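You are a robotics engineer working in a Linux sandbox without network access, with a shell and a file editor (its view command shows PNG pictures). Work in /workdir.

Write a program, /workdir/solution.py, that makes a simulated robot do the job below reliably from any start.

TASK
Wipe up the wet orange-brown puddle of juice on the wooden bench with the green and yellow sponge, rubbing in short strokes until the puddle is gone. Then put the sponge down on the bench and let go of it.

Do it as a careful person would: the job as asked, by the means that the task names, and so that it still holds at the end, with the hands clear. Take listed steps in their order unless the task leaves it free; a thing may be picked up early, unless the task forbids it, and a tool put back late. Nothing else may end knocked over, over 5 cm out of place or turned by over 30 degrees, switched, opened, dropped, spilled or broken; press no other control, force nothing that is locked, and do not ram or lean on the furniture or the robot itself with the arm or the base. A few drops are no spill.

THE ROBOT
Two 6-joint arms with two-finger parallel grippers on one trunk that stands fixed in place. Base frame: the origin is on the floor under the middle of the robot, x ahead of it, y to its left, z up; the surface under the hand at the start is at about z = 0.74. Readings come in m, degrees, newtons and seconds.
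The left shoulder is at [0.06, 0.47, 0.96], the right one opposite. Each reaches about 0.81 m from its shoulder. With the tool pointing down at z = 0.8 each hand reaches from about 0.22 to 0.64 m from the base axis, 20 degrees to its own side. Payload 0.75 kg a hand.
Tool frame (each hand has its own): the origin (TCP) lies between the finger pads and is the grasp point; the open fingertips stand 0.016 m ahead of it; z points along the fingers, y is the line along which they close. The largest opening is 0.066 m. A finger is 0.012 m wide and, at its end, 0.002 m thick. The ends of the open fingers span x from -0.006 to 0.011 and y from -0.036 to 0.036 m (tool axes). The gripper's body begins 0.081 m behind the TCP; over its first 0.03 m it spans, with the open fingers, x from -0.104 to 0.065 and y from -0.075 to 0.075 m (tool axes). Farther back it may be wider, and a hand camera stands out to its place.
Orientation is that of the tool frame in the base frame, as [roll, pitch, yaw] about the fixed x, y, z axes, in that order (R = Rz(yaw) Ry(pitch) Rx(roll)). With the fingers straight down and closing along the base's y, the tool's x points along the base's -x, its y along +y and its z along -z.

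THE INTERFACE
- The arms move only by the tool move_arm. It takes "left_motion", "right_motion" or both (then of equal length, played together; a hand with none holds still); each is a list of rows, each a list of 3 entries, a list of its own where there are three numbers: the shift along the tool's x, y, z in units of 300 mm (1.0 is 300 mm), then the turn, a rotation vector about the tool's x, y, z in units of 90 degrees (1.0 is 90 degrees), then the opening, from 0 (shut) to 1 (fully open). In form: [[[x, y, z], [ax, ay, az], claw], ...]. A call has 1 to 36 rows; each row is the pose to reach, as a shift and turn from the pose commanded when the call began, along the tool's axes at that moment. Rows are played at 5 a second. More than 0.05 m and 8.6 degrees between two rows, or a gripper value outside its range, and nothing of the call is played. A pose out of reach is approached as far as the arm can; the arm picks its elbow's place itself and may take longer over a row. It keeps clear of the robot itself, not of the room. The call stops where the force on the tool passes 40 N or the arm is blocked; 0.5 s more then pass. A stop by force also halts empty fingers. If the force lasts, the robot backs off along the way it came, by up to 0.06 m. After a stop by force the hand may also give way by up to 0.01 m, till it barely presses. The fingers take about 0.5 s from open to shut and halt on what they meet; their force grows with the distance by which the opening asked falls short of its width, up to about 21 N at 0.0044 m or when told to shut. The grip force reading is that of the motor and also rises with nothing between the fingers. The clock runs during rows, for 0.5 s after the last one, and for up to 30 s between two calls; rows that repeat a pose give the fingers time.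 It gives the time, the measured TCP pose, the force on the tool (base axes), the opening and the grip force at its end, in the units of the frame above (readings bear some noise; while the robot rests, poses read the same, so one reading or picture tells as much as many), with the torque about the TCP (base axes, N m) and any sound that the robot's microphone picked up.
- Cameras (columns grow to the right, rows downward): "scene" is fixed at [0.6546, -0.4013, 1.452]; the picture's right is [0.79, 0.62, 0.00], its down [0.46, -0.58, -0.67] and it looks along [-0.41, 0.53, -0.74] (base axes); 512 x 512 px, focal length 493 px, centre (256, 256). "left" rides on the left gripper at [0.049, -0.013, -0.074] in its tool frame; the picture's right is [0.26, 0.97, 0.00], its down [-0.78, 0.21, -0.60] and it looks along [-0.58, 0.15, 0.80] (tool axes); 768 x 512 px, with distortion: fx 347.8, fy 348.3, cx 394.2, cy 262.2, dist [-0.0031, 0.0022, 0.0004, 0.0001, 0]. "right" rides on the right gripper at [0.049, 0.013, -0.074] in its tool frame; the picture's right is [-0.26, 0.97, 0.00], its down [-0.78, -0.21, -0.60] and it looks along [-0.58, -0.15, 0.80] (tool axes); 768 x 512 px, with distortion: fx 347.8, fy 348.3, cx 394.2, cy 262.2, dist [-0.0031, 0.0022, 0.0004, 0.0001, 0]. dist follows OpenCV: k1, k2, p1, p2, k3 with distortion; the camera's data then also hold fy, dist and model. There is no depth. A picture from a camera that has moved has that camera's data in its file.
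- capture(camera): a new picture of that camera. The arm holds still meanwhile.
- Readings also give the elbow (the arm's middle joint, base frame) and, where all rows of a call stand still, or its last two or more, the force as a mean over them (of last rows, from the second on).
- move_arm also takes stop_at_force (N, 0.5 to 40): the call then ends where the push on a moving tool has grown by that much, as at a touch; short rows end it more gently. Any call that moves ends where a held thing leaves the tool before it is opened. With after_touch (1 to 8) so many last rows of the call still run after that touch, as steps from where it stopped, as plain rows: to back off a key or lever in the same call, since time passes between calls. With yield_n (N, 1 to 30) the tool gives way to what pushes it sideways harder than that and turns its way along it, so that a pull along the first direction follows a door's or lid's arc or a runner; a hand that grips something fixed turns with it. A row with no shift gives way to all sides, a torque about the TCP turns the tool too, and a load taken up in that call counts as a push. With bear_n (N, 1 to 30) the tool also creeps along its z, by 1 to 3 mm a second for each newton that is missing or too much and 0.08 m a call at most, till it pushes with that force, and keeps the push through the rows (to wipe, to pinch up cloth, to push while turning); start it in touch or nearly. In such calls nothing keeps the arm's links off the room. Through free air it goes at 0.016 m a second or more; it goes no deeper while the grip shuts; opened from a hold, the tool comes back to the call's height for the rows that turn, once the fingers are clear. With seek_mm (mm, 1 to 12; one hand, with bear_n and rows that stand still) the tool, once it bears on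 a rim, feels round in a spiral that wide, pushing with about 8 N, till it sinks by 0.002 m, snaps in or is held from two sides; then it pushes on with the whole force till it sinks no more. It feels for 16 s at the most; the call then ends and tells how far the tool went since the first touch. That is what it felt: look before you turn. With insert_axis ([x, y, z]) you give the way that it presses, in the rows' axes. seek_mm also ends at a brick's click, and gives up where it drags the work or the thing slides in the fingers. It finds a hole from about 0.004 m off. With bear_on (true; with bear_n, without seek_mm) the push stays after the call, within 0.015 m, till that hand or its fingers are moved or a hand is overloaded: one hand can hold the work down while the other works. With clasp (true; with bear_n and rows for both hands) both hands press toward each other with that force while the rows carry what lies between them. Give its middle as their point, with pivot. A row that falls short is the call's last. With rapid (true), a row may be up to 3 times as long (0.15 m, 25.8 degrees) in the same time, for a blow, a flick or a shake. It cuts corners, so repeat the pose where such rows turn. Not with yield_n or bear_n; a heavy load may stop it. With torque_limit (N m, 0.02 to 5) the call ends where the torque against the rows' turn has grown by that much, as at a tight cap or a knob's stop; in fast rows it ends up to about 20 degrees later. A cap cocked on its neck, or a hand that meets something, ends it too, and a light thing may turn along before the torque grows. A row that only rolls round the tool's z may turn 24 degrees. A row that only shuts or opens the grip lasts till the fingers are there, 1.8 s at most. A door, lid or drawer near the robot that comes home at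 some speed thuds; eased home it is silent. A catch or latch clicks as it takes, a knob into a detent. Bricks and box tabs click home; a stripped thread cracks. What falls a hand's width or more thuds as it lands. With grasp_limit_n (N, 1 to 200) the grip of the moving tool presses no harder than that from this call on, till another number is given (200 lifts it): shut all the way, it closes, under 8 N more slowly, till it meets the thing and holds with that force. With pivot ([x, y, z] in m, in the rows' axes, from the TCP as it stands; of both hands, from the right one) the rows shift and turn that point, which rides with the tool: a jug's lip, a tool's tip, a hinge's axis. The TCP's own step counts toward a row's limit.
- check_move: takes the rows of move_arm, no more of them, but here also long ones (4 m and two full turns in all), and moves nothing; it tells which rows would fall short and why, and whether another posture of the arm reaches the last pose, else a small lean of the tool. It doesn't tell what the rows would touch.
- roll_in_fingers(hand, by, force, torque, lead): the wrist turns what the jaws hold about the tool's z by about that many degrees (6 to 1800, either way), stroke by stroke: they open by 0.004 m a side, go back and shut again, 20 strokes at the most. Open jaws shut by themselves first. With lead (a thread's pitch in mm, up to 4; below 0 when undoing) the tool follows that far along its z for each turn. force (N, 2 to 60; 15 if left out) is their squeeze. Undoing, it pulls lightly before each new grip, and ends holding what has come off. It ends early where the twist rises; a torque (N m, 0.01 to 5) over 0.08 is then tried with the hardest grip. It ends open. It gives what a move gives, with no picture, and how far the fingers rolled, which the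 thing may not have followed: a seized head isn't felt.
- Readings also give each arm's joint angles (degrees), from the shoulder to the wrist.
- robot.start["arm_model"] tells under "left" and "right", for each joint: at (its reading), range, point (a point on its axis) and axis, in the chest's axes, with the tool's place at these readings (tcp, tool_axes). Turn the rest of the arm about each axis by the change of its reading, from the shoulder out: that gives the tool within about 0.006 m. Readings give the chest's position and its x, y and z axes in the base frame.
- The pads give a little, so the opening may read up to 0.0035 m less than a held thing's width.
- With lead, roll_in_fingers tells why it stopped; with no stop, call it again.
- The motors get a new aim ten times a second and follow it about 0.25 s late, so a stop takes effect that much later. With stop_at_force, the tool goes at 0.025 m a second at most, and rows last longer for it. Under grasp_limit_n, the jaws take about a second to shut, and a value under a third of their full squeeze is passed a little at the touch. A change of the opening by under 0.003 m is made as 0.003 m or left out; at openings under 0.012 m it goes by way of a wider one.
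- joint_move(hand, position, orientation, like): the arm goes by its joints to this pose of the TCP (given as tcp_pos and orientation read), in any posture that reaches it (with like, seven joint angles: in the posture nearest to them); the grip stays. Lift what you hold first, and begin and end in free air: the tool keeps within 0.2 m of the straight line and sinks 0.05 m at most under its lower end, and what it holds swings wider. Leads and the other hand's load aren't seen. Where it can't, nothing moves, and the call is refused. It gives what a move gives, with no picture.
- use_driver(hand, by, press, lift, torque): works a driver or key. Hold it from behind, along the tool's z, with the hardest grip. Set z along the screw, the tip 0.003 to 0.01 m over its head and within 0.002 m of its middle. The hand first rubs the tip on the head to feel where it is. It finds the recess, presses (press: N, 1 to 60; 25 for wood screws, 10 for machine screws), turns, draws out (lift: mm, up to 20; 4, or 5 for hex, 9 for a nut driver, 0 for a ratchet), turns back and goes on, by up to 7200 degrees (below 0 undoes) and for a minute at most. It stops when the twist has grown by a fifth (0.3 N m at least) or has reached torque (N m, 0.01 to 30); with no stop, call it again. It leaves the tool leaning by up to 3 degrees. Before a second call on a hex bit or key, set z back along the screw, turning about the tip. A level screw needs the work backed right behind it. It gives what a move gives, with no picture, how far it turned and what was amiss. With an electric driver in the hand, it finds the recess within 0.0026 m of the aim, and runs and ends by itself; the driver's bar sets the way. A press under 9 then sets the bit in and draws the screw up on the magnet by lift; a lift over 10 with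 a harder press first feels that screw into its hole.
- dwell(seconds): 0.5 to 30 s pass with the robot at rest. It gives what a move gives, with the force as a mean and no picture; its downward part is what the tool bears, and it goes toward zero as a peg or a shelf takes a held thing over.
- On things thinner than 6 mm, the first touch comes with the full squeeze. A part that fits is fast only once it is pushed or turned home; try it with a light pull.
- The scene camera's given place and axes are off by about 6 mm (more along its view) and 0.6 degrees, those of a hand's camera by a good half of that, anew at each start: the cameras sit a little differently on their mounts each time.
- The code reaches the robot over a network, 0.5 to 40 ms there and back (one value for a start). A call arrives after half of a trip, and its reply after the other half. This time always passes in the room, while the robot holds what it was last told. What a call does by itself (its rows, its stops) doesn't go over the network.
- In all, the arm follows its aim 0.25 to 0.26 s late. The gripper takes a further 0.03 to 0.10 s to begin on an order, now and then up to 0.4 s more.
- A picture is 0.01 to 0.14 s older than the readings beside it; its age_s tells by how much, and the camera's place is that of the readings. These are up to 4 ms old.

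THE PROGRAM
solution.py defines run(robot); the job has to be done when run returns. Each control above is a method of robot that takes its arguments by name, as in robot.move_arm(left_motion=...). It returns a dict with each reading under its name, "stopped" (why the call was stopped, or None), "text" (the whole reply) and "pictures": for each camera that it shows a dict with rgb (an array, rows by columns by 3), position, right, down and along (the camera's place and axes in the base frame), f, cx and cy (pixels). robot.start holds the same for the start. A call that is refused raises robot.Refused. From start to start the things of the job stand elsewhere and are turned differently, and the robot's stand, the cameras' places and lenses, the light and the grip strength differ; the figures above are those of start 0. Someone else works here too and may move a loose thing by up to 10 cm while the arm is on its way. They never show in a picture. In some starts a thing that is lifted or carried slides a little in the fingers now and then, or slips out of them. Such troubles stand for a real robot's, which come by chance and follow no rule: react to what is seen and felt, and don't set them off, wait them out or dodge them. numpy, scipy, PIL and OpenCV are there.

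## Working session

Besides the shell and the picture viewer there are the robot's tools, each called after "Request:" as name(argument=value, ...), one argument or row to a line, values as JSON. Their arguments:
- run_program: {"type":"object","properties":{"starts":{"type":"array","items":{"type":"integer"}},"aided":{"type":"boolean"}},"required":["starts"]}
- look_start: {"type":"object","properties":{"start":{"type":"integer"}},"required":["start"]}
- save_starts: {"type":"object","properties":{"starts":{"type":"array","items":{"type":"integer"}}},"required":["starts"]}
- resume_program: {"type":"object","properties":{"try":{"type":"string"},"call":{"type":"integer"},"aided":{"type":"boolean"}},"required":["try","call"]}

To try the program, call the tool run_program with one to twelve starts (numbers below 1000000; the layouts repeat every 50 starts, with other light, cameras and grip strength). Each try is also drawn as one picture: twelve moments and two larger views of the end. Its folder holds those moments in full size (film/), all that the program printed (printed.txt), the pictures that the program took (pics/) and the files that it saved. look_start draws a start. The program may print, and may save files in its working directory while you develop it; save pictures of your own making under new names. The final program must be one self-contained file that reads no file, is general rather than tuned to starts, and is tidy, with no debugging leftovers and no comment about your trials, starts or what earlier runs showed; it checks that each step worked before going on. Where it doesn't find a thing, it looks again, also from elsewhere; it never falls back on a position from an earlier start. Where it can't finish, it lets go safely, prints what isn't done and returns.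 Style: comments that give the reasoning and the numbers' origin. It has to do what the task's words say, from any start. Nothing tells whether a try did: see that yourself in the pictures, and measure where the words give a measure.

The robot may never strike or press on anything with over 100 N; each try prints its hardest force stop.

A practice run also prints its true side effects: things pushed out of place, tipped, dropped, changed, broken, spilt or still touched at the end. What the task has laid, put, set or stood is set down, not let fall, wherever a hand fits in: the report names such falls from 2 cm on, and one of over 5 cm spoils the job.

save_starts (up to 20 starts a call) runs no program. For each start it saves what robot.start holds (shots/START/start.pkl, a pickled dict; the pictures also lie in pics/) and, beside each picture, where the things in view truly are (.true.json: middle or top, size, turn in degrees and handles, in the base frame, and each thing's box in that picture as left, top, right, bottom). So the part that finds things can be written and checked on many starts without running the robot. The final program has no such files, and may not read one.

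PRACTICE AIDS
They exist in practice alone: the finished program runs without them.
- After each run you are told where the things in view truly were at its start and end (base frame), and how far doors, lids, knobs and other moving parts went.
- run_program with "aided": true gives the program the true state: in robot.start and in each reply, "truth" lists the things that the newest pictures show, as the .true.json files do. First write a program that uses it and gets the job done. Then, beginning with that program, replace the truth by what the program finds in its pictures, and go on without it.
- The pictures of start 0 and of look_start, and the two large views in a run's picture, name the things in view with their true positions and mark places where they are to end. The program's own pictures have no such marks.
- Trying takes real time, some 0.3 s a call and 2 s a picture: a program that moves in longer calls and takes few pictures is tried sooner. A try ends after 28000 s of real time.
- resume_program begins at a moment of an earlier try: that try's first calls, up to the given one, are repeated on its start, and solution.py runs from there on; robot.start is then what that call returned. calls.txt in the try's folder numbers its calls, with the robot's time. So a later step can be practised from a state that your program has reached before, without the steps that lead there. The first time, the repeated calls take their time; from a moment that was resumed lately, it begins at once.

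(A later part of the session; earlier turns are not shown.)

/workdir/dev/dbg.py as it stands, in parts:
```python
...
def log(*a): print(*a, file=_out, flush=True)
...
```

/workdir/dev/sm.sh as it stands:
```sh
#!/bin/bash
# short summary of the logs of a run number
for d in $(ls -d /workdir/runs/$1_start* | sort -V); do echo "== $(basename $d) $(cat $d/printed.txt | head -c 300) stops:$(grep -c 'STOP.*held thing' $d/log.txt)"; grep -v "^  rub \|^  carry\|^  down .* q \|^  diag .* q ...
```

Request:
run_program(
  starts=[25,26,29,30,33,34,35,36,37,38],
)

```text
start 25: the program ran to its end; ended at 124 s after 108 calls; force stops 0; side effects: none; picture: runs/015_start25/film.png
truly, at the start (base frame, m): sponge middle [0.408, -0.123, 0.756]; work bench top [0.685, 0.37, 0.74], turned -90.0 degrees; end key socket middle [0.464, 0.297, 0.747], slid to -0.0 (shut 0.0, open 0.0); right key socket middle [0.445, 0.296, 0.747], slid to -0.0 (shut 0.0, open 0.0); up key socket middle [0.463, 0.316, 0.747], slid to -0.0 (shut 0.0, open 0.0); down key socket middle [0.444, 0.315, 0.747], slid to -0.0 (shut 0.0, open 0.0); page down key socket middle [0.483, 0.298, 0.747], slid to -0.0 (shut 0.0, open 0.0); left key socket middle [0.443, 0.334, 0.747], slid to -0.0 (shut 0.0, open 0.0); enter key socket middle [0.481, 0.328, 0.747], slid to -0.0 (shut 0.0, open 0.0); shift key socket middle [0.461, 0.342, 0.747], slid to -0.0 (shut 0.0, open 0.0); page up key socket middle [0.501, 0.299, 0.747], slid to -0.0 (shut 0.0, open 0.0); backslash key socket middle [0.5, 0.322, 0.747], slid to -0.0 (shut 0.0, open 0.0); ctrl key socket middle [0.442, 0.353, 0.747], slid to -0.0 (shut 0.0, open 0.0); home key socket middle [0.52, 0.3, 0.747], slid to -0.0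 (shut 0.0, open 0.0); close bracket key socket middle [0.499, 0.346, 0.747], slid to -0.0 (shut 0.0, open 0.0); quote key socket middle [0.479, 0.359, 0.747], slid to -0.0 (shut 0.0, open 0.0)
truly, at the end (base frame, m): sponge middle [0.303, -0.001, 0.756]; work bench top [0.685, 0.37, 0.74], turned -90.0 degrees; ctrl key socket middle [0.442, 0.353, 0.747], slid to -0.0 (shut 0.0, open 0.0); left key socket middle [0.443, 0.334, 0.747], slid to -0.0 (shut 0.0, open 0.0); down key socket middle [0.444, 0.315, 0.747], slid to -0.0 (shut 0.0, open 0.0); right key socket middle [0.445, 0.296, 0.747], slid to -0.0 (shut 0.0, open 0.0); shift key socket middle [0.461, 0.342, 0.747], slid to -0.0 (shut 0.0, open 0.0); up key socket middle [0.463, 0.316, 0.747], slid to -0.0 (shut 0.0, open 0.0); end key socket middle [0.464, 0.297, 0.747], slid to -0.0 (shut 0.0, open 0.0); quote key socket middle [0.479, 0.359, 0.747], slid to -0.0 (shut 0.0, open 0.0); enter key socket middle [0.481, 0.328, 0.747], slid to -0.0 (shut 0.0, open 0.0); page down key socket middle [0.483, 0.298, 0.747], slid to -0.0 (shut 0.0, open 0.0); half-built keyboard middle [0.475, 0.44, 0.75], turned -87.0 degrees; open bracket key socket middle [0.498, 0.365, 0.747], slid to -0.0 (shut 0.0, open 0.0); close bracket key socket middle [0.499, 0.346, 0.747], slid to -0.0 (shut 0.0, open 0.0); backslash key socket middle [0.5, 0.322, 0.747], slid to -0.0 (shut 0.0, open 0.0)
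truly, parts that move: end key socket slides from 0 (shut) to 0 (open) mm: -0 at the start, -0 to -0 on the way, -0 at the end; right key socket slides from 0 (shut) to 0 (open) mm: -0 at the start, -0 to -0 on the way, -0 at the end; up key socket slides from 0 (shut) to 0 (open) mm: -0 at the start, -0 to -0 on the way, -0 at the end; down key socket slides from 0 (shut) to 0 (open) mm: -0 at the start, -0 to -0 on the way, -0 at the end; page down key socket slides from 0 (shut) to 0 (open) mm: -0 at the start, -0 to -0 on the way, -0 at the end; left key socket slides from 0 (shut) to 0 (open) mm: -0 at the start, -0 to -0 on the way, -0 at the end; enter key socket slides from 0 (shut) to 0 (open) mm: -0 at the start, -0 to -0 on the way, -0 at the end; shift key socket slides from 0 (shut) to 0 (open) mm: -0 at the start, -0 to -0 on the way, -0 at the end

start 26: the program ran to its end; ended at 130 s after 113 calls; force stops 0; side effects: none; picture: runs/015_start26/film.png
truly, at the start (base frame, m): sponge middle [0.405, -0.169, 0.756]; work bench top [0.685, 0.37, 0.74], turned -90.0 degrees; right key socket middle [0.445, 0.296, 0.747], slid to -0.0 (shut 0.0, open 0.0); end key socket middle [0.464, 0.297, 0.747], slid to -0.0 (shut 0.0, open 0.0); page down key socket middle [0.483, 0.298, 0.747], slid to -0.0 (shut 0.0, open 0.0); page up key socket middle [0.501, 0.299, 0.747], slid to -0.0 (shut 0.0, open 0.0); home key socket middle [0.52, 0.3, 0.747], slid to -0.0 (shut 0.0, open 0.0); backslash key socket middle [0.5, 0.322, 0.747], slid to -0.0 (shut 0.0, open 0.0); back key socket middle [0.519, 0.328, 0.747], slid to -0.0 (shut 0.0, open 0.0); alt key socket middle [0.44, 0.39, 0.747], slid to -0.0 (shut 0.0, open 0.0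); half-built keyboard middle [0.475, 0.44, 0.75], turned -87.0 degrees; red key switch middle [0.598, 0.353, 0.749], turned -85.0 degrees; dish cloth middle [0.711, -0.261, 0.741], its own corners [[0.556, -0.102, 0.741], [0.553, -0.405, 0.742], [0.857, -0.413, 0.741], [0.859, -0.111, 0.743]], 100% lying open; red key switch middle [0.592, 0.385, 0.749], turned -96.0 degrees; brown key switch middle [0.63, 0.356, 0.749], turned -74.0 degrees
truly, at the end (base frame, m): sponge middle [0.305, -0.002, 0.756]; work bench top [0.685, 0.37, 0.74], turned -90.0 degrees; fn key socket middle [0.441, 0.372, 0.747], slid to -0.0 (shut 0.0, open 0.0); ctrl key socket middle [0.442, 0.353, 0.747], slid to -0.0 (shut 0.0, open 0.0); alt key socket middle [0.44, 0.39, 0.747], slid to -0.0 (shut 0.0, open 0.0); left key socket middle [0.443, 0.334, 0.747], slid to -0.0 (shut 0.0, open 0.0); down key socket middle [0.444, 0.315, 0.747], slid to -0.0 (shut 0.0, open 0.0); right key socket middle [0.445, 0.296, 0.747], slid to -0.0 (shut 0.0, open 0.0); slash key socket middle [0.46, 0.368, 0.747], slid to -0.0 (shut 0.0, open 0.0); dot key socket middle [0.459, 0.387, 0.747], slid to -0.0 (shut 0.0, open 0.0); shift key socket middle [0.461, 0.342, 0.747], slid to -0.0 (shut 0.0, open 0.0); up key socket middle [0.463, 0.316, 0.747], slid to -0.0 (shut 0.0, open 0.0); end key socket middle [0.464, 0.297, 0.747], slid to -0.0 (shut 0.0, open 0.0); semicolon key socket middle [0.478, 0.378, 0.747], slid to -0.0 (shut 0.0, open 0.0); quote key socket middle [0.479, 0.359, 0.747], slid to -0.0 (shut 0.0, open 0.0); letter l key socket middle [0.477, 0.397, 0.747], slid to -0.0 (shut 0.0, open 0.0)
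truly, parts that move: right key socket slides from 0 (shut) to 0 (open) mm: -0 at the start, -0 to -0 on the way, -0 at the end; end key socket slides from 0 (shut) to 0 (open) mm: -0 at the start, -0 to -0 on the way, -0 at the end; page down key socket slides from 0 (shut) to 0 (open) mm: -0 at the start, -0 to -0 on the way, -0 at the end; page up key socket slides from 0 (shut) to 0 (open) mm: -0 at the start, -0 to -0 on the way, -0 at the end; home key socket slides from 0 (shut) to 0 (open) mm: -0 at the start, -0 to -0 on the way, -0 at the end; backslash key socket slides from 0 (shut) to 0 (open) mm: -0 at the start, -0 to -0 on the way, -0 at the end; back key socket slides from 0 (shut) to 0 (open) mm: -0 at the start, -0 to -0 on the way, -0 at the end; alt key socket slides from 0 (shut) to 0 (open) mm: -0 at the start, -0 to -0 on the way, -0 at the end

start 29: the program ran to its end; ended at 8 s after 58 calls; force stops 0; side effects: sponge was laid on the spill, not wiped over it; picture: runs/015_start29/film.png
truly, at the start (base frame, m): sponge middle [0.279, 0.017, 0.756]; work bench top [0.685, 0.42, 0.74], turned -90.0 degrees; right key socket middle [0.445, 0.346, 0.747], slid to -0.0 (shut 0.0, open 0.0); end key socket middle [0.464, 0.347, 0.747], slid to -0.0 (shut 0.0, open 0.0); down key socket middle [0.444, 0.365, 0.747], slid to -0.0 (shut 0.0, open 0.0); up key socket middle [0.463, 0.366, 0.747], slid to -0.0 (shut 0.0, open 0.0); page down key socket middle [0.483, 0.348, 0.747], slid to -0.0 (shut 0.0, open 0.0); left key socket middle [0.443, 0.384, 0.747], slid to -0.0 (shut 0.0, open 0.0); page up key socket middle [0.502, 0.349, 0.747], slid to -0.0 (shut 0.0, open 0.0); ctrl key socket middle [0.442, 0.403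, 0.747], slid to -0.0 (shut 0.0, open 0.0); shift key socket middle [0.461, 0.392, 0.747], slid to -0.0 (shut 0.0, open 0.0); enter key socket middle [0.481, 0.378, 0.747], slid to -0.0 (shut 0.0, open 0.0); backslash key socket middle [0.5, 0.372, 0.747], slid to -0.0 (shut 0.0, open 0.0); home key socket middle [0.52, 0.35, 0.747], slid to -0.0 (shut 0.0, open 0.0); fn key socket middle [0.441, 0.422, 0.747], slid to -0.0 (shut 0.0, open 0.0); slash key socket middle [0.46, 0.418, 0.747], slid to -0.0 (shut 0.0, open 0.0)
truly, at the end (base frame, m): sponge middle [0.279, 0.017, 0.756]; work bench top [0.685, 0.42, 0.74], turned -90.0 degrees; down key socket middle [0.444, 0.365, 0.747], slid to -0.0 (shut 0.0, open 0.0); left key socket middle [0.443, 0.384, 0.747], slid to -0.0 (shut 0.0, open 0.0); right key socket middle [0.445, 0.346, 0.747], slid to -0.0 (shut 0.0, open 0.0); ctrl key socket middle [0.442, 0.403, 0.747], slid to -0.0 (shut 0.0, open 0.0); up key socket middle [0.463, 0.366, 0.747], slid to -0.0 (shut 0.0, open 0.0); end key socket middle [0.464, 0.347, 0.747], slid to -0.0 (shut 0.0, open 0.0); shift key socket middle [0.461, 0.392, 0.747], slid to -0.0 (shut 0.0, open 0.0); slash key socket middle [0.46, 0.418, 0.747], slid to -0.0 (shut 0.0, open 0.0); enter key socket middle [0.481, 0.378, 0.747], slid to -0.0 (shut 0.0, open 0.0); page down key socket middle [0.483, 0.348, 0.747], slid to -0.0 (shut 0.0, open 0.0); quote key socket middle [0.479, 0.409, 0.747], slid to -0.0 (shut 0.0, open 0.0); backslash key socket middle [0.5, 0.372, 0.747], slid to -0.0 (shut 0.0, open 0.0); page up key socket middle [0.502, 0.349, 0.747], slid to -0.0 (shut 0.0, open 0.0); close bracket key socket middle [0.499, 0.396, 0.747], slid to -0.0 (shut 0.0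, open 0.0)
truly, parts that move: right key socket slides from 0 (shut) to 0 (open) mm: -0 at the start, -0 to -0 on the way, -0 at the end; end key socket slides from 0 (shut) to 0 (open) mm: -0 at the start, -0 to -0 on the way, -0 at the end; down key socket slides from 0 (shut) to 0 (open) mm: -0 at the start, -0 to -0 on the way, -0 at the end; up key socket slides from 0 (shut) to 0 (open) mm: -0 at the start, -0 to -0 on the way, -0 at the end; page down key socket slides from 0 (shut) to 0 (open) mm: -0 at the start, -0 to -0 on the way, -0 at the end; left key socket slides from 0 (shut) to 0 (open) mm: -0 at the start, -0 to -0 on the way, -0 at the end; page up key socket slides from 0 (shut) to 0 (open) mm: -0 at the start, -0 to -0 on the way, -0 at the end; ctrl key socket slides from 0 (shut) to 0 (open) mm: -0 at the start, -0 to -0 on the way, -0 at the end
Not done: wiping up the juice; the sponge lies out of reach

start 30: the program ran to its end; ended at 115 s after 102 calls; force stops 0; side effects: none; picture: runs/015_start30/film.png
truly, at the start (base frame, m): sponge middle [0.358, -0.031, 0.756]; work bench top [0.685, 0.37, 0.74], turned -90.0 degrees; right key socket middle [0.445, 0.296, 0.747], slid to -0.0 (shut 0.0, open 0.0); end key socket middle [0.464, 0.297, 0.747], slid to -0.0 (shut 0.0, open 0.0); down key socket middle [0.444, 0.315, 0.747], slid to -0.0 (shut 0.0, open 0.0); up key socket middle [0.463, 0.316, 0.747], slid to -0.0 (shut 0.0, open 0.0); page down key socket middle [0.483, 0.298, 0.747], slid to -0.0 (shut 0.0, open 0.0); left key socket middle [0.443, 0.334, 0.747], slid to -0.0 (shut 0.0, open 0.0); page up key socket middle [0.501, 0.299, 0.747], slid to -0.0 (shut 0.0, open 0.0); ctrl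 key socket middle [0.442, 0.353, 0.747], slid to -0.0 (shut 0.0, open 0.0); shift key socket middle [0.461, 0.342, 0.747], slid to -0.0 (shut 0.0, open 0.0); enter key socket middle [0.481, 0.328, 0.747], slid to -0.0 (shut 0.0, open 0.0); backslash key socket middle [0.5, 0.322, 0.747], slid to -0.0 (shut 0.0, open 0.0); home key socket middle [0.52, 0.3, 0.747], slid to -0.0 (shut 0.0, open 0.0); fn key socket middle [0.441, 0.372, 0.747], slid to -0.0 (shut 0.0, open 0.0); slash key socket middle [0.46, 0.368, 0.747], slid to -0.0 (shut 0.0, open 0.0)
truly, at the end (base frame, m): sponge middle [0.303, -0.008, 0.756]; work bench top [0.685, 0.37, 0.74], turned -90.0 degrees; fn key socket middle [0.441, 0.372, 0.747], slid to -0.0 (shut 0.0, open 0.0); ctrl key socket middle [0.442, 0.353, 0.747], slid to -0.0 (shut 0.0, open 0.0); left key socket middle [0.443, 0.334, 0.747], slid to -0.0 (shut 0.0, open 0.0); down key socket middle [0.444, 0.315, 0.747], slid to -0.0 (shut 0.0, open 0.0); right key socket middle [0.445, 0.296, 0.747], slid to -0.0 (shut 0.0, open 0.0); slash key socket middle [0.46, 0.368, 0.747], slid to -0.0 (shut 0.0, open 0.0); shift key socket middle [0.461, 0.342, 0.747], slid to -0.0 (shut 0.0, open 0.0); up key socket middle [0.463, 0.316, 0.747], slid to -0.0 (shut 0.0, open 0.0); end key socket middle [0.464, 0.297, 0.747], slid to -0.0 (shut 0.0, open 0.0); quote key socket middle [0.479, 0.359, 0.747], slid to -0.0 (shut 0.0, open 0.0); semicolon key socket middle [0.478, 0.378, 0.747], slid to -0.0 (shut 0.0, open 0.0); enter key socket middle [0.481, 0.328, 0.747], slid to -0.0 (shut 0.0, open 0.0); page down key socket middle [0.483, 0.298, 0.747], slid to -0.0 (shut 0.0, open 0.0); half-built keyboard middle [0.475, 0.44, 0.75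], turned -87.0 degrees
truly, parts that move: right key socket slides from 0 (shut) to 0 (open) mm: -0 at the start, -0 to -0 on the way, -0 at the end; end key socket slides from 0 (shut) to 0 (open) mm: -0 at the start, -0 to -0 on the way, -0 at the end; down key socket slides from 0 (shut) to 0 (open) mm: -0 at the start, -0 to -0 on the way, -0 at the end; up key socket slides from 0 (shut) to 0 (open) mm: -0 at the start, -0 to -0 on the way, -0 at the end; page down key socket slides from 0 (shut) to 0 (open) mm: -0 at the start, -0 to -0 on the way, -0 at the end; left key socket slides from 0 (shut) to 0 (open) mm: -0 at the start, -0 to -0 on the way, -0 at the end; page up key socket slides from 0 (shut) to 0 (open) mm: -0 at the start, -0 to -0 on the way, -0 at the end; ctrl key socket slides from 0 (shut) to 0 (open) mm: -0 at the start, -0 to -0 on the way, -0 at the end

start 33: the program ran to its end; ended at 188 s after 168 calls; force stops 0; side effects: none; picture: runs/015_start33/film.png
truly, at the start (base frame, m): sponge middle [0.454, -0.035, 0.756]; work bench top [0.685, 0.37, 0.74], turned -90.0 degrees; down key socket middle [0.444, 0.315, 0.747], slid to -0.0 (shut 0.0, open 0.0); left key socket middle [0.443, 0.334, 0.747], slid to -0.0 (shut 0.0, open 0.0); right key socket middle [0.445, 0.296, 0.747], slid to -0.0 (shut 0.0, open 0.0); up key socket middle [0.462, 0.316, 0.747], slid to -0.0 (shut 0.0, open 0.0); ctrl key socket middle [0.442, 0.353, 0.747], slid to -0.0 (shut 0.0, open 0.0); shift key socket middle [0.461, 0.342, 0.747], slid to -0.0 (shut 0.0, open 0.0); end key socket middle [0.463, 0.297, 0.747], slid to -0.0 (shut 0.0, open 0.0); enter key socket middle [0.481, 0.329, 0.747], slid to -0.0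 (shut 0.0, open 0.0); fn key socket middle [0.441, 0.372, 0.747], slid to -0.0 (shut 0.0, open 0.0); slash key socket middle [0.46, 0.368, 0.747], slid to -0.0 (shut 0.0, open 0.0); page down key socket middle [0.482, 0.298, 0.747], slid to -0.0 (shut 0.0, open 0.0); quote key socket middle [0.479, 0.359, 0.747], slid to -0.0 (shut 0.0, open 0.0); alt key socket middle [0.44, 0.391, 0.747], slid to -0.0 (shut 0.0, open 0.0); backslash key socket middle [0.5, 0.322, 0.747], slid to -0.0 (shut 0.0, open 0.0)
truly, at the end (base frame, m): sponge middle [0.31, 0.008, 0.756]; fn key socket middle [0.441, 0.372, 0.747], slid to -0.0 (shut 0.0, open 0.0); ctrl key socket middle [0.442, 0.353, 0.747], slid to -0.0 (shut 0.0, open 0.0); alt key socket middle [0.44, 0.391, 0.747], slid to -0.0 (shut 0.0, open 0.0); left key socket middle [0.443, 0.334, 0.747], slid to -0.0 (shut 0.0, open 0.0); down key socket middle [0.444, 0.315, 0.747], slid to -0.0 (shut 0.0, open 0.0); right key socket middle [0.445, 0.296, 0.747], slid to -0.0 (shut 0.0, open 0.0); slash key socket middle [0.46, 0.368, 0.747], slid to -0.0 (shut 0.0, open 0.0); dot key socket middle [0.459, 0.387, 0.747], slid to -0.0 (shut 0.0, open 0.0); shift key socket middle [0.461, 0.342, 0.747], slid to -0.0 (shut 0.0, open 0.0); comma key socket middle [0.458, 0.406, 0.747], slid to -0.0 (shut 0.0, open 0.0); up key socket middle [0.462, 0.316, 0.747], slid to -0.0 (shut 0.0, open 0.0); end key socket middle [0.463, 0.297, 0.747], slid to -0.0 (shut 0.0, open 0.0); semicolon key socket middle [0.478, 0.378, 0.747], slid to -0.0 (shut 0.0, open 0.0); quote key socket middle [0.479, 0.359, 0.747], slid to -0.0 (shut 0.0, open 0.0); letter l key socket middle [0.477, 0.397, 0.747], slid to -0.0 (shut 0.0, open 0.0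)
truly, parts that move: down key socket slides from 0 (shut) to 0 (open) mm: -0 at the start, -0 to -0 on the way, -0 at the end; left key socket slides from 0 (shut) to 0 (open) mm: -0 at the start, -0 to -0 on the way, -0 at the end; right key socket slides from 0 (shut) to 0 (open) mm: -0 at the start, -0 to -0 on the way, -0 at the end; up key socket slides from 0 (shut) to 0 (open) mm: -0 at the start, -0 to -0 on the way, -0 at the end; ctrl key socket slides from 0 (shut) to 0 (open) mm: -0 at the start, -0 to -0 on the way, -0 at the end; shift key socket slides from 0 (shut) to 0 (open) mm: -0 at the start, -0 to -0 on the way, -0 at the end; end key socket slides from 0 (shut) to 0 (open) mm: -0 at the start, -0 to -0 on the way, -0 at the end; enter key socket slides from 0 (shut) to 0 (open) mm: -0 at the start, -0 to -0 on the way, -0 at the end

start 34: the program ran to its end; ended at 65 s after 63 calls; force stops 0; side effects: sponge tipped; picture: runs/015_start34/film.png
truly, at the start (base frame, m): sponge middle [0.394, -0.192, 0.756]; work bench top [0.685, 0.32, 0.74], turned -90.0 degrees; right key socket middle [0.445, 0.246, 0.747], slid to -0.0 (shut 0.0, open 0.0); end key socket middle [0.464, 0.247, 0.747], slid to -0.0 (shut 0.0, open 0.0); down key socket middle [0.444, 0.265, 0.747], slid to -0.0 (shut 0.0, open 0.0); page down key socket middle [0.483, 0.248, 0.747], slid to -0.0 (shut 0.0, open 0.0); up key socket middle [0.463, 0.266, 0.747], slid to -0.0 (shut 0.0, open 0.0); page up key socket middle [0.501, 0.249, 0.747], slid to -0.0 (shut 0.0, open 0.0); left key socket middle [0.443, 0.284, 0.747], slid to -0.0 (shut 0.0, open 0.0); enter key socket middle [0.481, 0.278, 0.747], slid to -0.0 (shut 0.0, open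 0.0); home key socket middle [0.52, 0.25, 0.747], slid to -0.0 (shut 0.0, open 0.0); shift key socket middle [0.461, 0.292, 0.747], slid to -0.0 (shut 0.0, open 0.0); backslash key socket middle [0.5, 0.272, 0.747], slid to -0.0 (shut 0.0, open 0.0); ctrl key socket middle [0.442, 0.303, 0.747], slid to -0.0 (shut 0.0, open 0.0); back key socket middle [0.519, 0.278, 0.747], slid to -0.0 (shut 0.0, open 0.0); fn key socket middle [0.441, 0.322, 0.747], slid to -0.0 (shut 0.0, open 0.0)
truly, at the end (base frame, m): sponge middle [0.311, -0.036, 0.773]; work bench top [0.685, 0.32, 0.74], turned -90.0 degrees; switch stem middle [0.436, 0.409, 0.761], slid to -0.0 (shut 0.0, open 0.003); switch stem middle [0.457, 0.375, 0.761], slid to -0.0 (shut 0.0, open 0.003); switch stem middle [0.456, 0.394, 0.761], slid to -0.0 (shut 0.0, open 0.003); switch stem middle [0.455, 0.413, 0.761], slid to -0.0 (shut 0.0, open 0.003); alt key socket middle [0.44, 0.34, 0.747], slid to -0.0 (shut 0.0, open 0.0); switch stem middle [0.454, 0.432, 0.761], slid to -0.0 (shut 0.0, open 0.003); fn key socket middle [0.441, 0.322, 0.747], slid to -0.0 (shut 0.0, open 0.0); ctrl key socket middle [0.442, 0.303, 0.747], slid to -0.0 (shut 0.0, open 0.0); switch stem middle [0.476, 0.366, 0.761], slid to -0.0 (shut 0.0, open 0.003); switch stem middle [0.453, 0.451, 0.761], slid to -0.0 (shut 0.0, open 0.003); switch stem middle [0.475, 0.385, 0.761], slid to -0.0 (shut 0.0, open 0.003); switch stem middle [0.432, 0.48, 0.761], slid to -0.0 (shut 0.0, open 0.003); comma key socket middle [0.458, 0.356, 0.747], slid to -0.0 (shut 0.0, open 0.0); switch stem middle [0.474, 0.404, 0.761], slid to -0.0 (shut 0.0, open 0.003)
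truly, parts that move: right key socket slides from 0 (shut) to 0 (open) mm: -0 at the start, -0 to -0 on the way, -0 at the end; end key socket slides from 0 (shut) to 0 (open) mm: -0 at the start, -0 to -0 on the way, -0 at the end; down key socket slides from 0 (shut) to 0 (open) mm: -0 at the start, -0 to -0 on the way, -0 at the end; page down key socket slides from 0 (shut) to 0 (open) mm: -0 at the start, -0 to -0 on the way, -0 at the end; up key socket slides from 0 (shut) to 0 (open) mm: -0 at the start, -0 to -0 on the way, -0 at the end; page up key socket slides from 0 (shut) to 0 (open) mm: -0 at the start, -0 to -0 on the way, -0 at the end; left key socket slides from 0 (shut) to 0 (open) mm: -0 at the start, -0 to -0 on the way, -0 at the end; enter key socket slides from 0 (shut) to 0 (open) mm: -0 at the start, -0 to -0 on the way, -0 at the end
Not done: wiping up the juice; the sponge is not to be seen lying flat on the bench

start 35: the program ran to its end; ended at 135 s after 117 calls; force stops 0; side effects: none; picture: runs/015_start35/film.png
truly, at the start (base frame, m): sponge middle [0.247, -0.04, 0.756]; work bench top [0.735, 0.42, 0.74], turned -90.0 degrees; right key socket middle [0.495, 0.346, 0.747], slid to -0.0 (shut 0.0, open 0.0); down key socket middle [0.494, 0.365, 0.747], slid to -0.0 (shut 0.0, open 0.0); end key socket middle [0.514, 0.347, 0.747], slid to -0.0 (shut 0.0, open 0.0); left key socket middle [0.493, 0.384, 0.747], slid to -0.0 (shut 0.0, open 0.0); up key socket middle [0.513, 0.366, 0.747], slid to -0.0 (shut 0.0, open 0.0); ctrl key socket middle [0.492, 0.403, 0.747], slid to -0.0 (shut 0.0, open 0.0); page down key socket middle [0.533, 0.348, 0.747], slid to -0.0 (shut 0.0, open 0.0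); shift key socket middle [0.511, 0.392, 0.747], slid to -0.0 (shut 0.0, open 0.0); fn key socket middle [0.491, 0.422, 0.747], slid to -0.0 (shut 0.0, open 0.0); enter key socket middle [0.531, 0.378, 0.747], slid to -0.0 (shut 0.0, open 0.0); page up key socket middle [0.552, 0.349, 0.747], slid to -0.0 (shut 0.0, open 0.0); slash key socket middle [0.51, 0.418, 0.747], slid to -0.0 (shut 0.0, open 0.0); alt key socket middle [0.49, 0.44, 0.747], slid to -0.0 (shut 0.0, open 0.0); backslash key socket middle [0.55, 0.372, 0.747], slid to -0.0 (shut 0.0, open 0.0)
truly, at the end (base frame, m): sponge middle [0.3, 0.003, 0.756]; work bench top [0.735, 0.42, 0.74], turned -90.0 degrees; down key socket middle [0.494, 0.365, 0.747], slid to -0.0 (shut 0.0, open 0.0); left key socket middle [0.493, 0.384, 0.747], slid to -0.0 (shut 0.0, open 0.0); right key socket middle [0.495, 0.346, 0.747], slid to -0.0 (shut 0.0, open 0.0); ctrl key socket middle [0.492, 0.403, 0.747], slid to -0.0 (shut 0.0, open 0.0); fn key socket middle [0.491, 0.422, 0.747], slid to -0.0 (shut 0.0, open 0.0); alt key socket middle [0.49, 0.44, 0.747], slid to -0.0 (shut 0.0, open 0.0); up key socket middle [0.513, 0.366, 0.747], slid to -0.0 (shut 0.0, open 0.0); shift key socket middle [0.511, 0.392, 0.747], slid to -0.0 (shut 0.0, open 0.0); end key socket middle [0.514, 0.347, 0.747], slid to -0.0 (shut 0.0, open 0.0); slash key socket middle [0.51, 0.418, 0.747], slid to -0.0 (shut 0.0, open 0.0); dot key socket middle [0.509, 0.437, 0.747], slid to -0.0 (shut 0.0, open 0.0); enter key socket middle [0.531, 0.378, 0.747], slid to -0.0 (shut 0.0, open 0.0); page down key socket middle [0.533, 0.348, 0.747], slid to -0.0 (shut 0.0, open 0.0); quote key socket middle [0.529, 0.409, 0.747], slid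 to -0.0 (shut 0.0, open 0.0)
truly, parts that move: right key socket slides from 0 (shut) to 0 (open) mm: -0 at the start, -0 to -0 on the way, -0 at the end; down key socket slides from 0 (shut) to 0 (open) mm: -0 at the start, -0 to -0 on the way, -0 at the end; end key socket slides from 0 (shut) to 0 (open) mm: -0 at the start, -0 to -0 on the way, -0 at the end; left key socket slides from 0 (shut) to 0 (open) mm: -0 at the start, -0 to -0 on the way, -0 at the end; up key socket slides from 0 (shut) to 0 (open) mm: -0 at the start, -0 to -0 on the way, -0 at the end; ctrl key socket slides from 0 (shut) to 0 (open) mm: -0 at the start, -0 to -0 on the way, -0 at the end; page down key socket slides from 0 (shut) to 0 (open) mm: -0 at the start, -0 to -0 on the way, -0 at the end; shift key socket slides from 0 (shut) to 0 (open) mm: -0 at the start, -0 to -0 on the way, -0 at the end

start 36: the program ran to its end; ended at 92 s after 75 calls; force stops 0; side effects: none; picture: runs/015_start36/film.png
truly, at the start (base frame, m): sponge middle [0.304, 0.035, 0.756]; work bench top [0.685, 0.37, 0.74], turned -90.0 degrees; right key socket middle [0.445, 0.296, 0.747], slid to -0.0 (shut 0.0, open 0.0); down key socket middle [0.444, 0.315, 0.747], slid to -0.0 (shut 0.0, open 0.0); left key socket middle [0.443, 0.334, 0.747], slid to -0.0 (shut 0.0, open 0.0); ctrl key socket middle [0.442, 0.353, 0.747], slid to -0.0 (shut 0.0, open 0.0); end key socket middle [0.464, 0.297, 0.747], slid to -0.0 (shut 0.0, open 0.0); up key socket middle [0.463, 0.316, 0.747], slid to -0.0 (shut 0.0, open 0.0); shift key socket middle [0.461, 0.342, 0.747], slid to -0.0 (shut 0.0, open 0.0); fn key socket middle [0.441, 0.372, 0.747], slid to -0.0 (shut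 0.0, open 0.0); page down key socket middle [0.483, 0.298, 0.747], slid to -0.0 (shut 0.0, open 0.0); enter key socket middle [0.481, 0.328, 0.747], slid to -0.0 (shut 0.0, open 0.0); slash key socket middle [0.46, 0.368, 0.747], slid to -0.0 (shut 0.0, open 0.0); alt key socket middle [0.44, 0.39, 0.747], slid to -0.0 (shut 0.0, open 0.0); quote key socket middle [0.479, 0.359, 0.747], slid to -0.0 (shut 0.0, open 0.0); dot key socket middle [0.459, 0.387, 0.747], slid to -0.0 (shut 0.0, open 0.0)
truly, at the end (base frame, m): sponge middle [0.302, -0.007, 0.756]; work bench top [0.685, 0.37, 0.74], turned -90.0 degrees; fn key socket middle [0.441, 0.372, 0.747], slid to -0.0 (shut 0.0, open 0.0); ctrl key socket middle [0.442, 0.353, 0.747], slid to -0.0 (shut 0.0, open 0.0); left key socket middle [0.443, 0.334, 0.747], slid to -0.0 (shut 0.0, open 0.0); down key socket middle [0.444, 0.315, 0.747], slid to -0.0 (shut 0.0, open 0.0); right key socket middle [0.445, 0.296, 0.747], slid to -0.0 (shut 0.0, open 0.0); slash key socket middle [0.46, 0.368, 0.747], slid to -0.0 (shut 0.0, open 0.0); shift key socket middle [0.461, 0.342, 0.747], slid to -0.0 (shut 0.0, open 0.0); up key socket middle [0.463, 0.316, 0.747], slid to -0.0 (shut 0.0, open 0.0); end key socket middle [0.464, 0.297, 0.747], slid to -0.0 (shut 0.0, open 0.0); semicolon key socket middle [0.478, 0.378, 0.747], slid to -0.0 (shut 0.0, open 0.0); quote key socket middle [0.479, 0.359, 0.747], slid to -0.0 (shut 0.0, open 0.0); enter key socket middle [0.481, 0.328, 0.747], slid to -0.0 (shut 0.0, open 0.0); page down key socket middle [0.483, 0.298, 0.747], slid to -0.0 (shut 0.0, open 0.0); half-built keyboard middle [0.475, 0.44, 0.75], turned -87.0 degrees
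truly, parts that move: right key socket slides from 0 (shut) to 0 (open) mm: -0 at the start, -0 to -0 on the way, -0 at the end; down key socket slides from 0 (shut) to 0 (open) mm: -0 at the start, -0 to -0 on the way, -0 at the end; left key socket slides from 0 (shut) to 0 (open) mm: -0 at the start, -0 to -0 on the way, -0 at the end; ctrl key socket slides from 0 (shut) to 0 (open) mm: -0 at the start, -0 to -0 on the way, -0 at the end; end key socket slides from 0 (shut) to 0 (open) mm: -0 at the start, -0 to -0 on the way, -0 at the end; up key socket slides from 0 (shut) to 0 (open) mm: -0 at the start, -0 to -0 on the way, -0 at the end; shift key socket slides from 0 (shut) to 0 (open) mm: -0 at the start, -0 to -0 on the way, -0 at the end; fn key socket slides from 0 (shut) to 0 (open) mm: -0 at the start, -0 to -0 on the way, -0 at the end

start 37: the program ran to its end; ended at 125 s after 110 calls; force stops 0; side effects: none; picture: runs/015_start37/film.png
truly, at the start (base frame, m): sponge middle [0.372, -0.209, 0.756]; work bench top [0.685, 0.37, 0.74], turned -90.0 degrees; page down key socket middle [0.483, 0.298, 0.747], slid to -0.0 (shut 0.0, open 0.0); page up key socket middle [0.501, 0.299, 0.747], slid to -0.0 (shut 0.0, open 0.0); home key socket middle [0.52, 0.3, 0.747], slid to -0.0 (shut 0.0, open 0.0); dish cloth middle [0.711, -0.261, 0.741], its own corners [[0.556, -0.102, 0.741], [0.553, -0.405, 0.742], [0.857, -0.413, 0.741], [0.859, -0.111, 0.743]], 100% lying open; channel down button middle [0.735, 0.02, 0.757], slid to -0.0 (shut 0.0, open 0.002); red key switch middle [0.598, 0.353, 0.749], turned -85.0 degrees; half-built keyboard middle [0.475, 0.44, 0.75], turned -87.0 degrees; volume down button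 middle [0.738, 0.042, 0.757], slid to -0.0 (shut 0.0, open 0.002); channel up button middle [0.757, 0.017, 0.757], slid to -0.0 (shut 0.0, open 0.002)
truly, at the end (base frame, m): sponge middle [0.305, 0.008, 0.756]; work bench top [0.685, 0.37, 0.74], turned -90.0 degrees; ctrl key socket middle [0.442, 0.353, 0.747], slid to -0.0 (shut 0.0, open 0.0); left key socket middle [0.443, 0.334, 0.747], slid to -0.0 (shut 0.0, open 0.0); down key socket middle [0.444, 0.315, 0.747], slid to -0.0 (shut 0.0, open 0.0); right key socket middle [0.445, 0.296, 0.747], slid to -0.0 (shut 0.0, open 0.0); shift key socket middle [0.461, 0.342, 0.747], slid to -0.0 (shut 0.0, open 0.0); up key socket middle [0.463, 0.316, 0.747], slid to -0.0 (shut 0.0, open 0.0); end key socket middle [0.464, 0.297, 0.747], slid to -0.0 (shut 0.0, open 0.0); quote key socket middle [0.479, 0.359, 0.747], slid to -0.0 (shut 0.0, open 0.0); enter key socket middle [0.481, 0.328, 0.747], slid to -0.0 (shut 0.0, open 0.0); page down key socket middle [0.483, 0.298, 0.747], slid to -0.0 (shut 0.0, open 0.0); half-built keyboard middle [0.475, 0.44, 0.75], turned -87.0 degrees; close bracket key socket middle [0.499, 0.346, 0.747], slid to -0.0 (shut 0.0, open 0.0); backslash key socket middle [0.5, 0.322, 0.747], slid to -0.0 (shut 0.0, open 0.0); page up key socket middle [0.501, 0.299, 0.747], slid to -0.0 (shut 0.0, open 0.0)
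truly, parts that move: page down key socket slides from 0 (shut) to 0 (open) mm: -0 at the start, -0 to -0 on the way, -0 at the end; page up key socket slides from 0 (shut) to 0 (open) mm: -0 at the start, -0 to -0 on the way, -0 at the end; home key socket slides from 0 (shut) to 0 (open) mm: -0 at the start, -0 to -0 on the way, -0 at the end; channel down button slides from 0 (shut) to 2 (open) mm: -0 at the start, -0 to -0 on the way, -0 at the end; volume down button slides from 0 (shut) to 2 (open) mm: -0 at the start, -0 to -0 on the way, -0 at the end; channel up button slides from 0 (shut) to 2 (open) mm: -0 at the start, -0 to -0 on the way, -0 at the end; right key socket slides from 0 (shut) to 0 (open) mm: -0 at the start, -0 to -0 on the way, -0 at the end; end key socket slides from 0 (shut) to 0 (open) mm: -0 at the start, -0 to -0 on the way, -0 at the end

start 38: the program crashed; ended at 68 s after 75 calls; force stops 0; side effects: sponge is still touched; picture: runs/015_start38/film.png
truly, at the start (base frame, m): sponge middle [0.442, -0.142, 0.756]; work bench top [0.685, 0.37, 0.74], turned -90.0 degrees; right key socket middle [0.445, 0.296, 0.747], slid to -0.0 (shut 0.0, open 0.0); end key socket middle [0.464, 0.297, 0.747], slid to -0.0 (shut 0.0, open 0.0); down key socket middle [0.444, 0.315, 0.747], slid to -0.0 (shut 0.0, open 0.0); page down key socket middle [0.483, 0.298, 0.747], slid to -0.0 (shut 0.0, open 0.0); up key socket middle [0.463, 0.316, 0.747], slid to -0.0 (shut 0.0, open 0.0); left key socket middle [0.443, 0.334, 0.747], slid to -0.0 (shut 0.0, open 0.0); page up key socket middle [0.501, 0.299, 0.747], slid to -0.0 (shut 0.0, open 0.0); shift key socket middle [0.461, 0.342, 0.747], slid to -0.0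 (shut 0.0, open 0.0); home key socket middle [0.52, 0.3, 0.747], slid to -0.0 (shut 0.0, open 0.0); ctrl key socket middle [0.442, 0.353, 0.747], slid to -0.0 (shut 0.0, open 0.0); fn key socket middle [0.441, 0.372, 0.747], slid to -0.0 (shut 0.0, open 0.0); slash key socket middle [0.46, 0.368, 0.747], slid to -0.0 (shut 0.0, open 0.0); quote key socket middle [0.479, 0.359, 0.747], slid to -0.0 (shut 0.0, open 0.0); alt key socket middle [0.44, 0.39, 0.747], slid to -0.0 (shut 0.0, open 0.0)
truly, at the end (base frame, m): sponge middle [0.315, -0.01, 0.765]; channel down button middle [0.735, 0.02, 0.757], slid to -0.0 (shut 0.0, open 0.002); volume down button middle [0.738, 0.042, 0.757], slid to -0.0 (shut 0.0, open 0.002); rechargeable battery middle [0.73, 0.113, 0.747], turned -96.0 degrees; channel up button middle [0.757, 0.017, 0.757], slid to -0.0 (shut 0.0, open 0.002); volume up button middle [0.76, 0.039, 0.757], slid to -0.0 (shut 0.0, open 0.002)
truly, parts that move: right key socket slides from 0 (shut) to 0 (open) mm: -0 at the start, -0 to -0 on the way, -0 at the end; end key socket slides from 0 (shut) to 0 (open) mm: -0 at the start, -0 to -0 on the way, -0 at the end; down key socket slides from 0 (shut) to 0 (open) mm: -0 at the start, -0 to -0 on the way, -0 at the end; page down key socket slides from 0 (shut) to 0 (open) mm: -0 at the start, -0 to -0 on the way, -0 at the end; up key socket slides from 0 (shut) to 0 (open) mm: -0 at the start, -0 to -0 on the way, -0 at the end; left key socket slides from 0 (shut) to 0 (open) mm: -0 at the start, -0 to -0 on the way, -0 at the end; page up key socket slides from 0 (shut) to 0 (open) mm: -0 at the start, -0 to -0 on the way, -0 at the end; shift key socket slides from 0 (shut) to 0 (open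) mm: -0 at the start, -0 to -0 on the way, -0 at the end
Traceback (most recent call last):
  File "solution.py", line 969, in run
    _run(robot)
    ~~~~^^^^^^^
  File "solution.py", line 843, in run
    job.work()
    ~~~~~~~~^^
  File "solution.py", line 878, in _w
    r = f(*a, **k)
  File "solution.py", line 830, in work
    sponge, wiped = self.attempt(sponge)
                    ~~~~~~~~~~~~^^^^^^^^
  File "solution.py", line 808, in attempt
    self.wipe()
    ~~~~~~~~~^^
  File "solution.py", line 967, in w
    carry(j.left, j.wet.mean(0)); raise Stuck('injected')
    ~~~~~^^^^^^^^^^^^^^^^^^^^^^^
  File "solution.py", line 588, in carry
    bring(arm, point, CARRY, turn(arm.outward(point) * UP) @ arm.posture, 0.02)
                                  ~~~~~~~~~~~^^^^^^^
  File "solution.py", line 380, in outward
    return bearing(point - self.shoulder)
                   ~~~~~~^~~~~~~~~~~~~~~
ValueError: operands could not be broadcast together with shapes (2,) (3,)
```

```bash
cd /workdir; dev/sm.sh 015 110 | sed 's/puddle [^|]*|//' | cut -c1-900; echo; grep -v "^  mount\|^find" runs/015_start34/log.txt | cut -c1-140
```

```text
== 015_start25  stops:0
FAULT moved+y|grasp right [ 414.2 -229.6] swing -81 lean 5 wipes False| see #2 NONE|find search_sponge True (([ 414.2, -129.6, 772. ]), (1.0))|grasp right [ 414.2 -129.6] swing 72 lean 5 wipes False|grasp left [288.3 -4.6] swing -57 lean 5 wipes True|left 0.14 0 max 0.048 nan 0.91|left 0.05 0 max 0.026 nan 0.00|left 0.1 0 max 0.036 nan 0.00|END dry True rounds 1 t 124.0|
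== 015_start26  stops:2
FAULT moved-x|grasp right [ 503.4 -159.7] swing 74 lean 5 wipes False|grasp right [ 364.2 -157.6] swing -46 lean 5 wipes False|grasp right [ 408.5 -177.2] swing 51 lean 5 wipes False|grasp left [299.8 -1.9] swing -54 lean 5 wipes True|left 0.14 0 max 0.030 nan 0.00|left 0.05 0 max 0.032 nan 0.00|left 0.1 0 max 0.024 nan 0.00|END dry True rounds 1 t 130.1|
== 015_start29 Not done: wiping up the juice; the sponge lies out of reach stops:0
FAULT moved+x|
== 015_start30  stops:0
FAULT slip_carry|grasp left [358.3 -28.7] swing 3 lean 5 wipes True|INJECTED drop; grip 0.0|NOTHELD in check_grip cg|BACK_OUT|SLIDE_OFF failed|REGRIP False|grasp left [343.4 -33.1] swing 6 lean 5 wipes True|left 0.14 0 max 0.032 nan 0.00|left 0.05 0 max 0.030 nan 0.00|left 0.1 0 max 0.031 nan 0.00|END dry True rounds 1 t 114.9|
== 015_start33  stops:2
FAULT slip_rub|grasp left [456.8 -22.4] swing 45 lean 25 wipes True|INJECTED drop; grip 0.1|NOTHELD in check_grip cg| out #13 NONE|BACK_OUT|SLIDE_OFF failed|REGRIP False|TEXT rise left hand out of reach, approached as far as the arm can: row 1 (row 1: the arm can't take that pose| see #14 NONE|find search_sponge True (([394.3, 176.2, 772. ]), (1.0))|grasp left [394.3 176.2] swing -6 lean 5 wipes True|left 0.14 0 max 0.086 nan 0.00|left 0.05 68 max 0.096 nan 0.00|grasp left [313.8 -4.7] swing -5 lean 5 wipes True|left 0.14 0 max 0.033 nan 0.00|left 0.05 0 max 0.030 nan 0.00|left 0.1 0 max 0.021 nan 0.00|END dry True rounds 2 t 187.5|
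== 015_start34 Not done: wiping up the juice; the sponge is not to be seen lying flat on the bench stops:1
FAULT finger_on_top|grasp right [ 392.8 -183.2] swing 20 lean 5 wipes False|NOTHELD in pick_up attempt|SLIDE_OFF failed|REGRIP True| out #14 NONE|BACK_OUT|SLIDE_OFF failed|REGRIP False| see #15 NONE|find search_sponge True None|find search_sponge False None|find search_sponge False None|find search_sponge False None|find search_sponge False None|find search_sponge False None|find search_sponge False None|find search_sponge False None|find search_sponge False None|
== 015_start35  stops:1
FAULT half_wiped|grasp left [254.5 -40.7] swing 67 lean 5 wipes True|left 0.05 2504 max 0.185 nan 0.00|grasp left [301.2 -1.3] swing 1 lean 5 wipes True|left 0.14 0 max 0.041 nan 0.00|left 0.05 0 max 0.030 nan 0.00|left 0.1 0 max 0.040 nan 0.00|END dry True rounds 2 t 134.9|
== 015_start36  stops:1
FAULT blind_scene|find <lambda> False None|find <lambda> False (([297. , 47.4, 775. ]), (0.93))|grasp left [297. 47.4] swing -30 lean 5 wipes True|find <lambda> False (([300.6, 38.7, 768.9]), (1.0))|left 0.14 0 max 0.031 nan 0.00|find <lambda> False (([296.5, -4.1, 771.3]), (1.0))|left 0.05 0 max 0.029 nan 0.00|left 0.1 0 max 0.024 nan 0.00|END dry True rounds 1 t 91.6|
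== 015_start37  stops:1
FAULT moved-y|grasp right [ 390.7 -113.4] swing -72 lean 5 wipes False| see #2 NONE|find search_sponge True (([ 390.8, -213.5, 772. ]), (1.0))|grasp right [ 390.8 -213.5] swing -80 lean 5 wipes False|grasp left [287.5 -6.1] swing -53 lean 5 wipes True|left 0.14 0 max 0.031 nan 0.00|left 0.05 0 max 0.027 nan 0.00|left 0.1 0 max 0.035 nan 0.00|END dry True rounds 1 t 125.2|
== 015_start38 Traceback (most recent call last):
  File "<frozen runpy>", line 203, in _run_module_as_main
  File "<frozen runpy>", line 88, in _run_code
  File "solution.py", line 969, in run
    _run( stops:2
FAULT stuck|grasp right [ 448.2 -142.1] swing 14 lean 5 wipes False|grasp left [299.5 7.6] swing -53 lean 5 wipes True|

FAULT finger_on_top
puddle [399.7  60.7] 5376 ref (array([-5. , -8.2]), 5188) spot [300. -32.]
grasp right [ 392.8 -183.2] swing 20 lean 5 wipes False
  see    #2 q 1.00 tips [-36.7  26.   89.5] roll -11.4 yaw 1.3 n [-0.9 -2.9] top [ 391.3 -191.1  766.1] z 872.4
  down   #3 q 1.00 tips [-17.   18.1  41.9] roll -7.9 yaw 0.8 n [-0.8 -2.8] top [ 393.1 -192.9  768.5] z 827.3
  down   #4 q 1.00 tips [-4.2 19.5 25.6] roll -7.9 yaw 0.0 n [-0.4 -2.8] top [ 393.2 -193.4  768.3] z 811.1
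  down   #5 q 1.00 tips [-3.2 12.7 16.4] roll -7.7 yaw 0.0 n [-0.6 -2.7] top [ 393.6 -193.8  769.1] z 802.4
  down   #6 q 1.00 tips [-2.5  5.6  7.3] roll -7.5 yaw 0.3 n [-0.4 -2.5] top [ 393.7 -194.   769.8] z 793.6
  diag   #7 q 0.99 tips [-1.8 -1.4  4.2] roll -7.3 yaw 0.3 n [-0.5 -2.4] top [ 394.2 -194.2  769.8] z 789.5
  diag   #8 q 1.00 tips [-1.9 -4.  -0.5] roll -7.5 yaw 0.3 n [-0.5 -2.6] top [ 394.2 -194.6  769.8] z 784.8
  diag   #9 q 0.97 tips [-1.5 -4.8 -5.2] roll -14.1 yaw -0.2 n [-0.6 -9.1] top [ 397.8 -196.5  772.1] z 781.9
  diag   #10 q 0.88 tips [-1.4 -6.9 -9.6] roll -13.1 yaw -0.0 n [-0.4 -8.2] top [ 398.5 -196.6  772. ] z 777.1
  diag   #11 q 0.75 tips [ -2.   -7.8 -20.1] roll -12.5 yaw -0.1 n [ -1.3 -19.6] top [ 406.3 -198.3  776.7] z 772.3
NOTHELD in pick_up attempt
  set_claw t 22.6 tcp [ 403.1 -194.7  772.5] F [-9.1 -5.3  6. ] gap 66.0 grip 0.1 
  out    #12 q 0.77 tips [ -1.9  -1.  -21.5] roll -12.4 yaw -0.1 n [ -1.3 -19.5] top [ 406.5 -198.2  776.8] z 772.4
  out    #13 q 0.68 tips [ -4.8  -1.1 -23.5] roll -17.1 yaw -0.6 n [ -4.4 -34.5] top [ 410.1 -205.3  782.9] z 778.6
SLIDE_OFF failed
  STOP set_claw t 25.3 tcp [ 403.1 -201.5  778.5] F [-5.7 -3.8  0. ] gap 43.6 grip 5.2 stopped in row 2 (right hand): the held thing left th
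  set_claw t 26.6 tcp [ 403.5 -201.5  778.6] F [-4.6 -2.   0.5] gap 43.6 grip 5.3 
REGRIP True
  carry  t 27.8 tcp [ 401.3 -202.9  779.5] F [ 3.1  1.3 -7. ] gap 43.6 grip 5.0 
  carry  t 30.5 tcp [302.4 -32.1 800.2] F [ -8.1 -13.9   1.8] gap 44.6 grip 2.5 
  carry  t 31.4 tcp [300.2 -31.7 789. ] F [ -7.  -12.9   4.7] gap 44.6 grip 2.2 
  touch_down t 32.8 tcp [301.2 -30.  777.2] F [ -6.8 -10.4   8.5] gap 44.6 grip 2.2 
  touch_down t 34.5 tcp [301.3 -29.7 777.2] F [-4.9 -5.9  6.5] gap 44.6 grip 2.4 
  set_claw t 36.0 tcp [301.  -30.4 774.8] F [-3.9 -6.7  4.7] gap 65.7 grip 0.1 
  out    #14 NONE
BACK_OUT
SLIDE_OFF failed
  set_claw t 40.7 tcp [267.4 -91.5 779.6] F [ 6.5 10.9 -7.3] gap 44.6 grip 0.0 
  set_claw t 42.2 tcp [267.4 -91.6 779.9] F [ 6.9 10.7 -6.6] gap 65.7 grip 0.2 
REGRIP False
  see    #15 NONE
```

```bash
cd /workdir; cat > dev/t10.py <<'EOF'
import re,glob,sys,numpy as np
num=r'[-+]?\d+\.?\d*'
rows=[];outs=[]
for d in sorted(sum([glob.glob('runs/%s_*'%a) for a in sys.argv[1:]],[])):
    T=open(d+'/log.txt').read()
    for g in T.split('\ngrasp')[1:]:
        L=g.splitlines()
        def n(l): return np.array(list(map(float,re.findall(num,l.split(' n ')[1].split('top')[0]))))
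        def tips(l): return np.array(list(map(float,re.findall(num,l.split('tips')[1].split('roll')[0]))))
        def rl(l): return list(map(float,re.findall(num,l.split('roll')[1].split(' n ')[0])))
        dn=[l for l in L if l.startswith('  down') and ' q ' in l]; dg=[l for l in L if (l.startswith('  diag') or l.startswith('  in ')) and ' q ' in l]
        if not dg: continue
        ref=n(dn[-1]); dev=[n(l)-ref for l in dg]
        rows.append((max(abs(x[1]) for x in dev[:-1]),max(abs(x[0]) for x in dev[:-1]),np.linalg.norm(dev[-1]),len(dg),min(float(l.split(' q ')[1][:4]) for l in dg),d[5:]))
        o=[l for l in L if (l.startswith('  open') or l.startswith('  out')) and ' q ' in l]
        if o: outs.append((abs(rl(o[0])[0]),abs(rl(o[0])[1]),*tips(o[0]),np.linalg.norm(n(o[0])),min(float(l.split(' q ')[1][:4]) for l in o),d[5:]))
print(len(rows),'grasps')
for k,name in enumerate(['side tilt','fore tilt','final tilt','steps']):
    print(name,[(round(float(r[k]),1),r[-1]) for r in sorted(rows,key=lambda r:-r[k])[:5]])
print('q',[(r[4],r[-1]) for r in sorted(rows,key=lambda r:r[4])[:5]])
for k,name in enumerate(['roll','yaw','along','across','height','n','q']):
    v=np.array([o[k] for o in outs]); print('at open',name,np.percentile(v,[0,5,50,95,100]).round(2))
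EOF
python3 dev/t10.py 012 013 014 015
```

```text
62 grasps
side tilt [(6.6, '015_start34'), (2.0, '015_start33'), (1.8, '013_start10'), (1.6, '013_start7'), (1.6, '012_start17')]
fore tilt [(1.0, '014_start27'), (0.7, '012_start3'), (0.7, '014_start16'), (0.6, '014_start32'), (0.6, '015_start38')]
final tilt [(17.1, '015_start34'), (1.8, '015_start30'), (1.7, '014_start24'), (1.5, '015_start30'), (1.4, '013_start13')]
steps [(12.0, '012_start3'), (7.0, '014_start15'), (7.0, '015_start30'), (7.0, '015_start33'), (7.0, '015_start35')]
q [(0.75, '015_start34'), (0.78, '014_start22'), (0.8, '014_start15'), (0.81, '014_start32'), (0.82, '012_start6')]
at open roll [ 0.    0.1   1.4   3.73 12.4 ]
at open yaw [0.   0.   0.8  3.42 5.2 ]
at open along [-74.    -5.62  -2.45   1.04   5.1 ]
at open across [-3.1 -0.9 -0.2  0.6  0.7]
at open height [-25.3  -21.76 -17.35  -9.45  28.7 ]
at open n [ 0.1   0.57  2.49  4.79 19.54]
at open q [0.59 0.75 0.88 0.97 1.  ]
```

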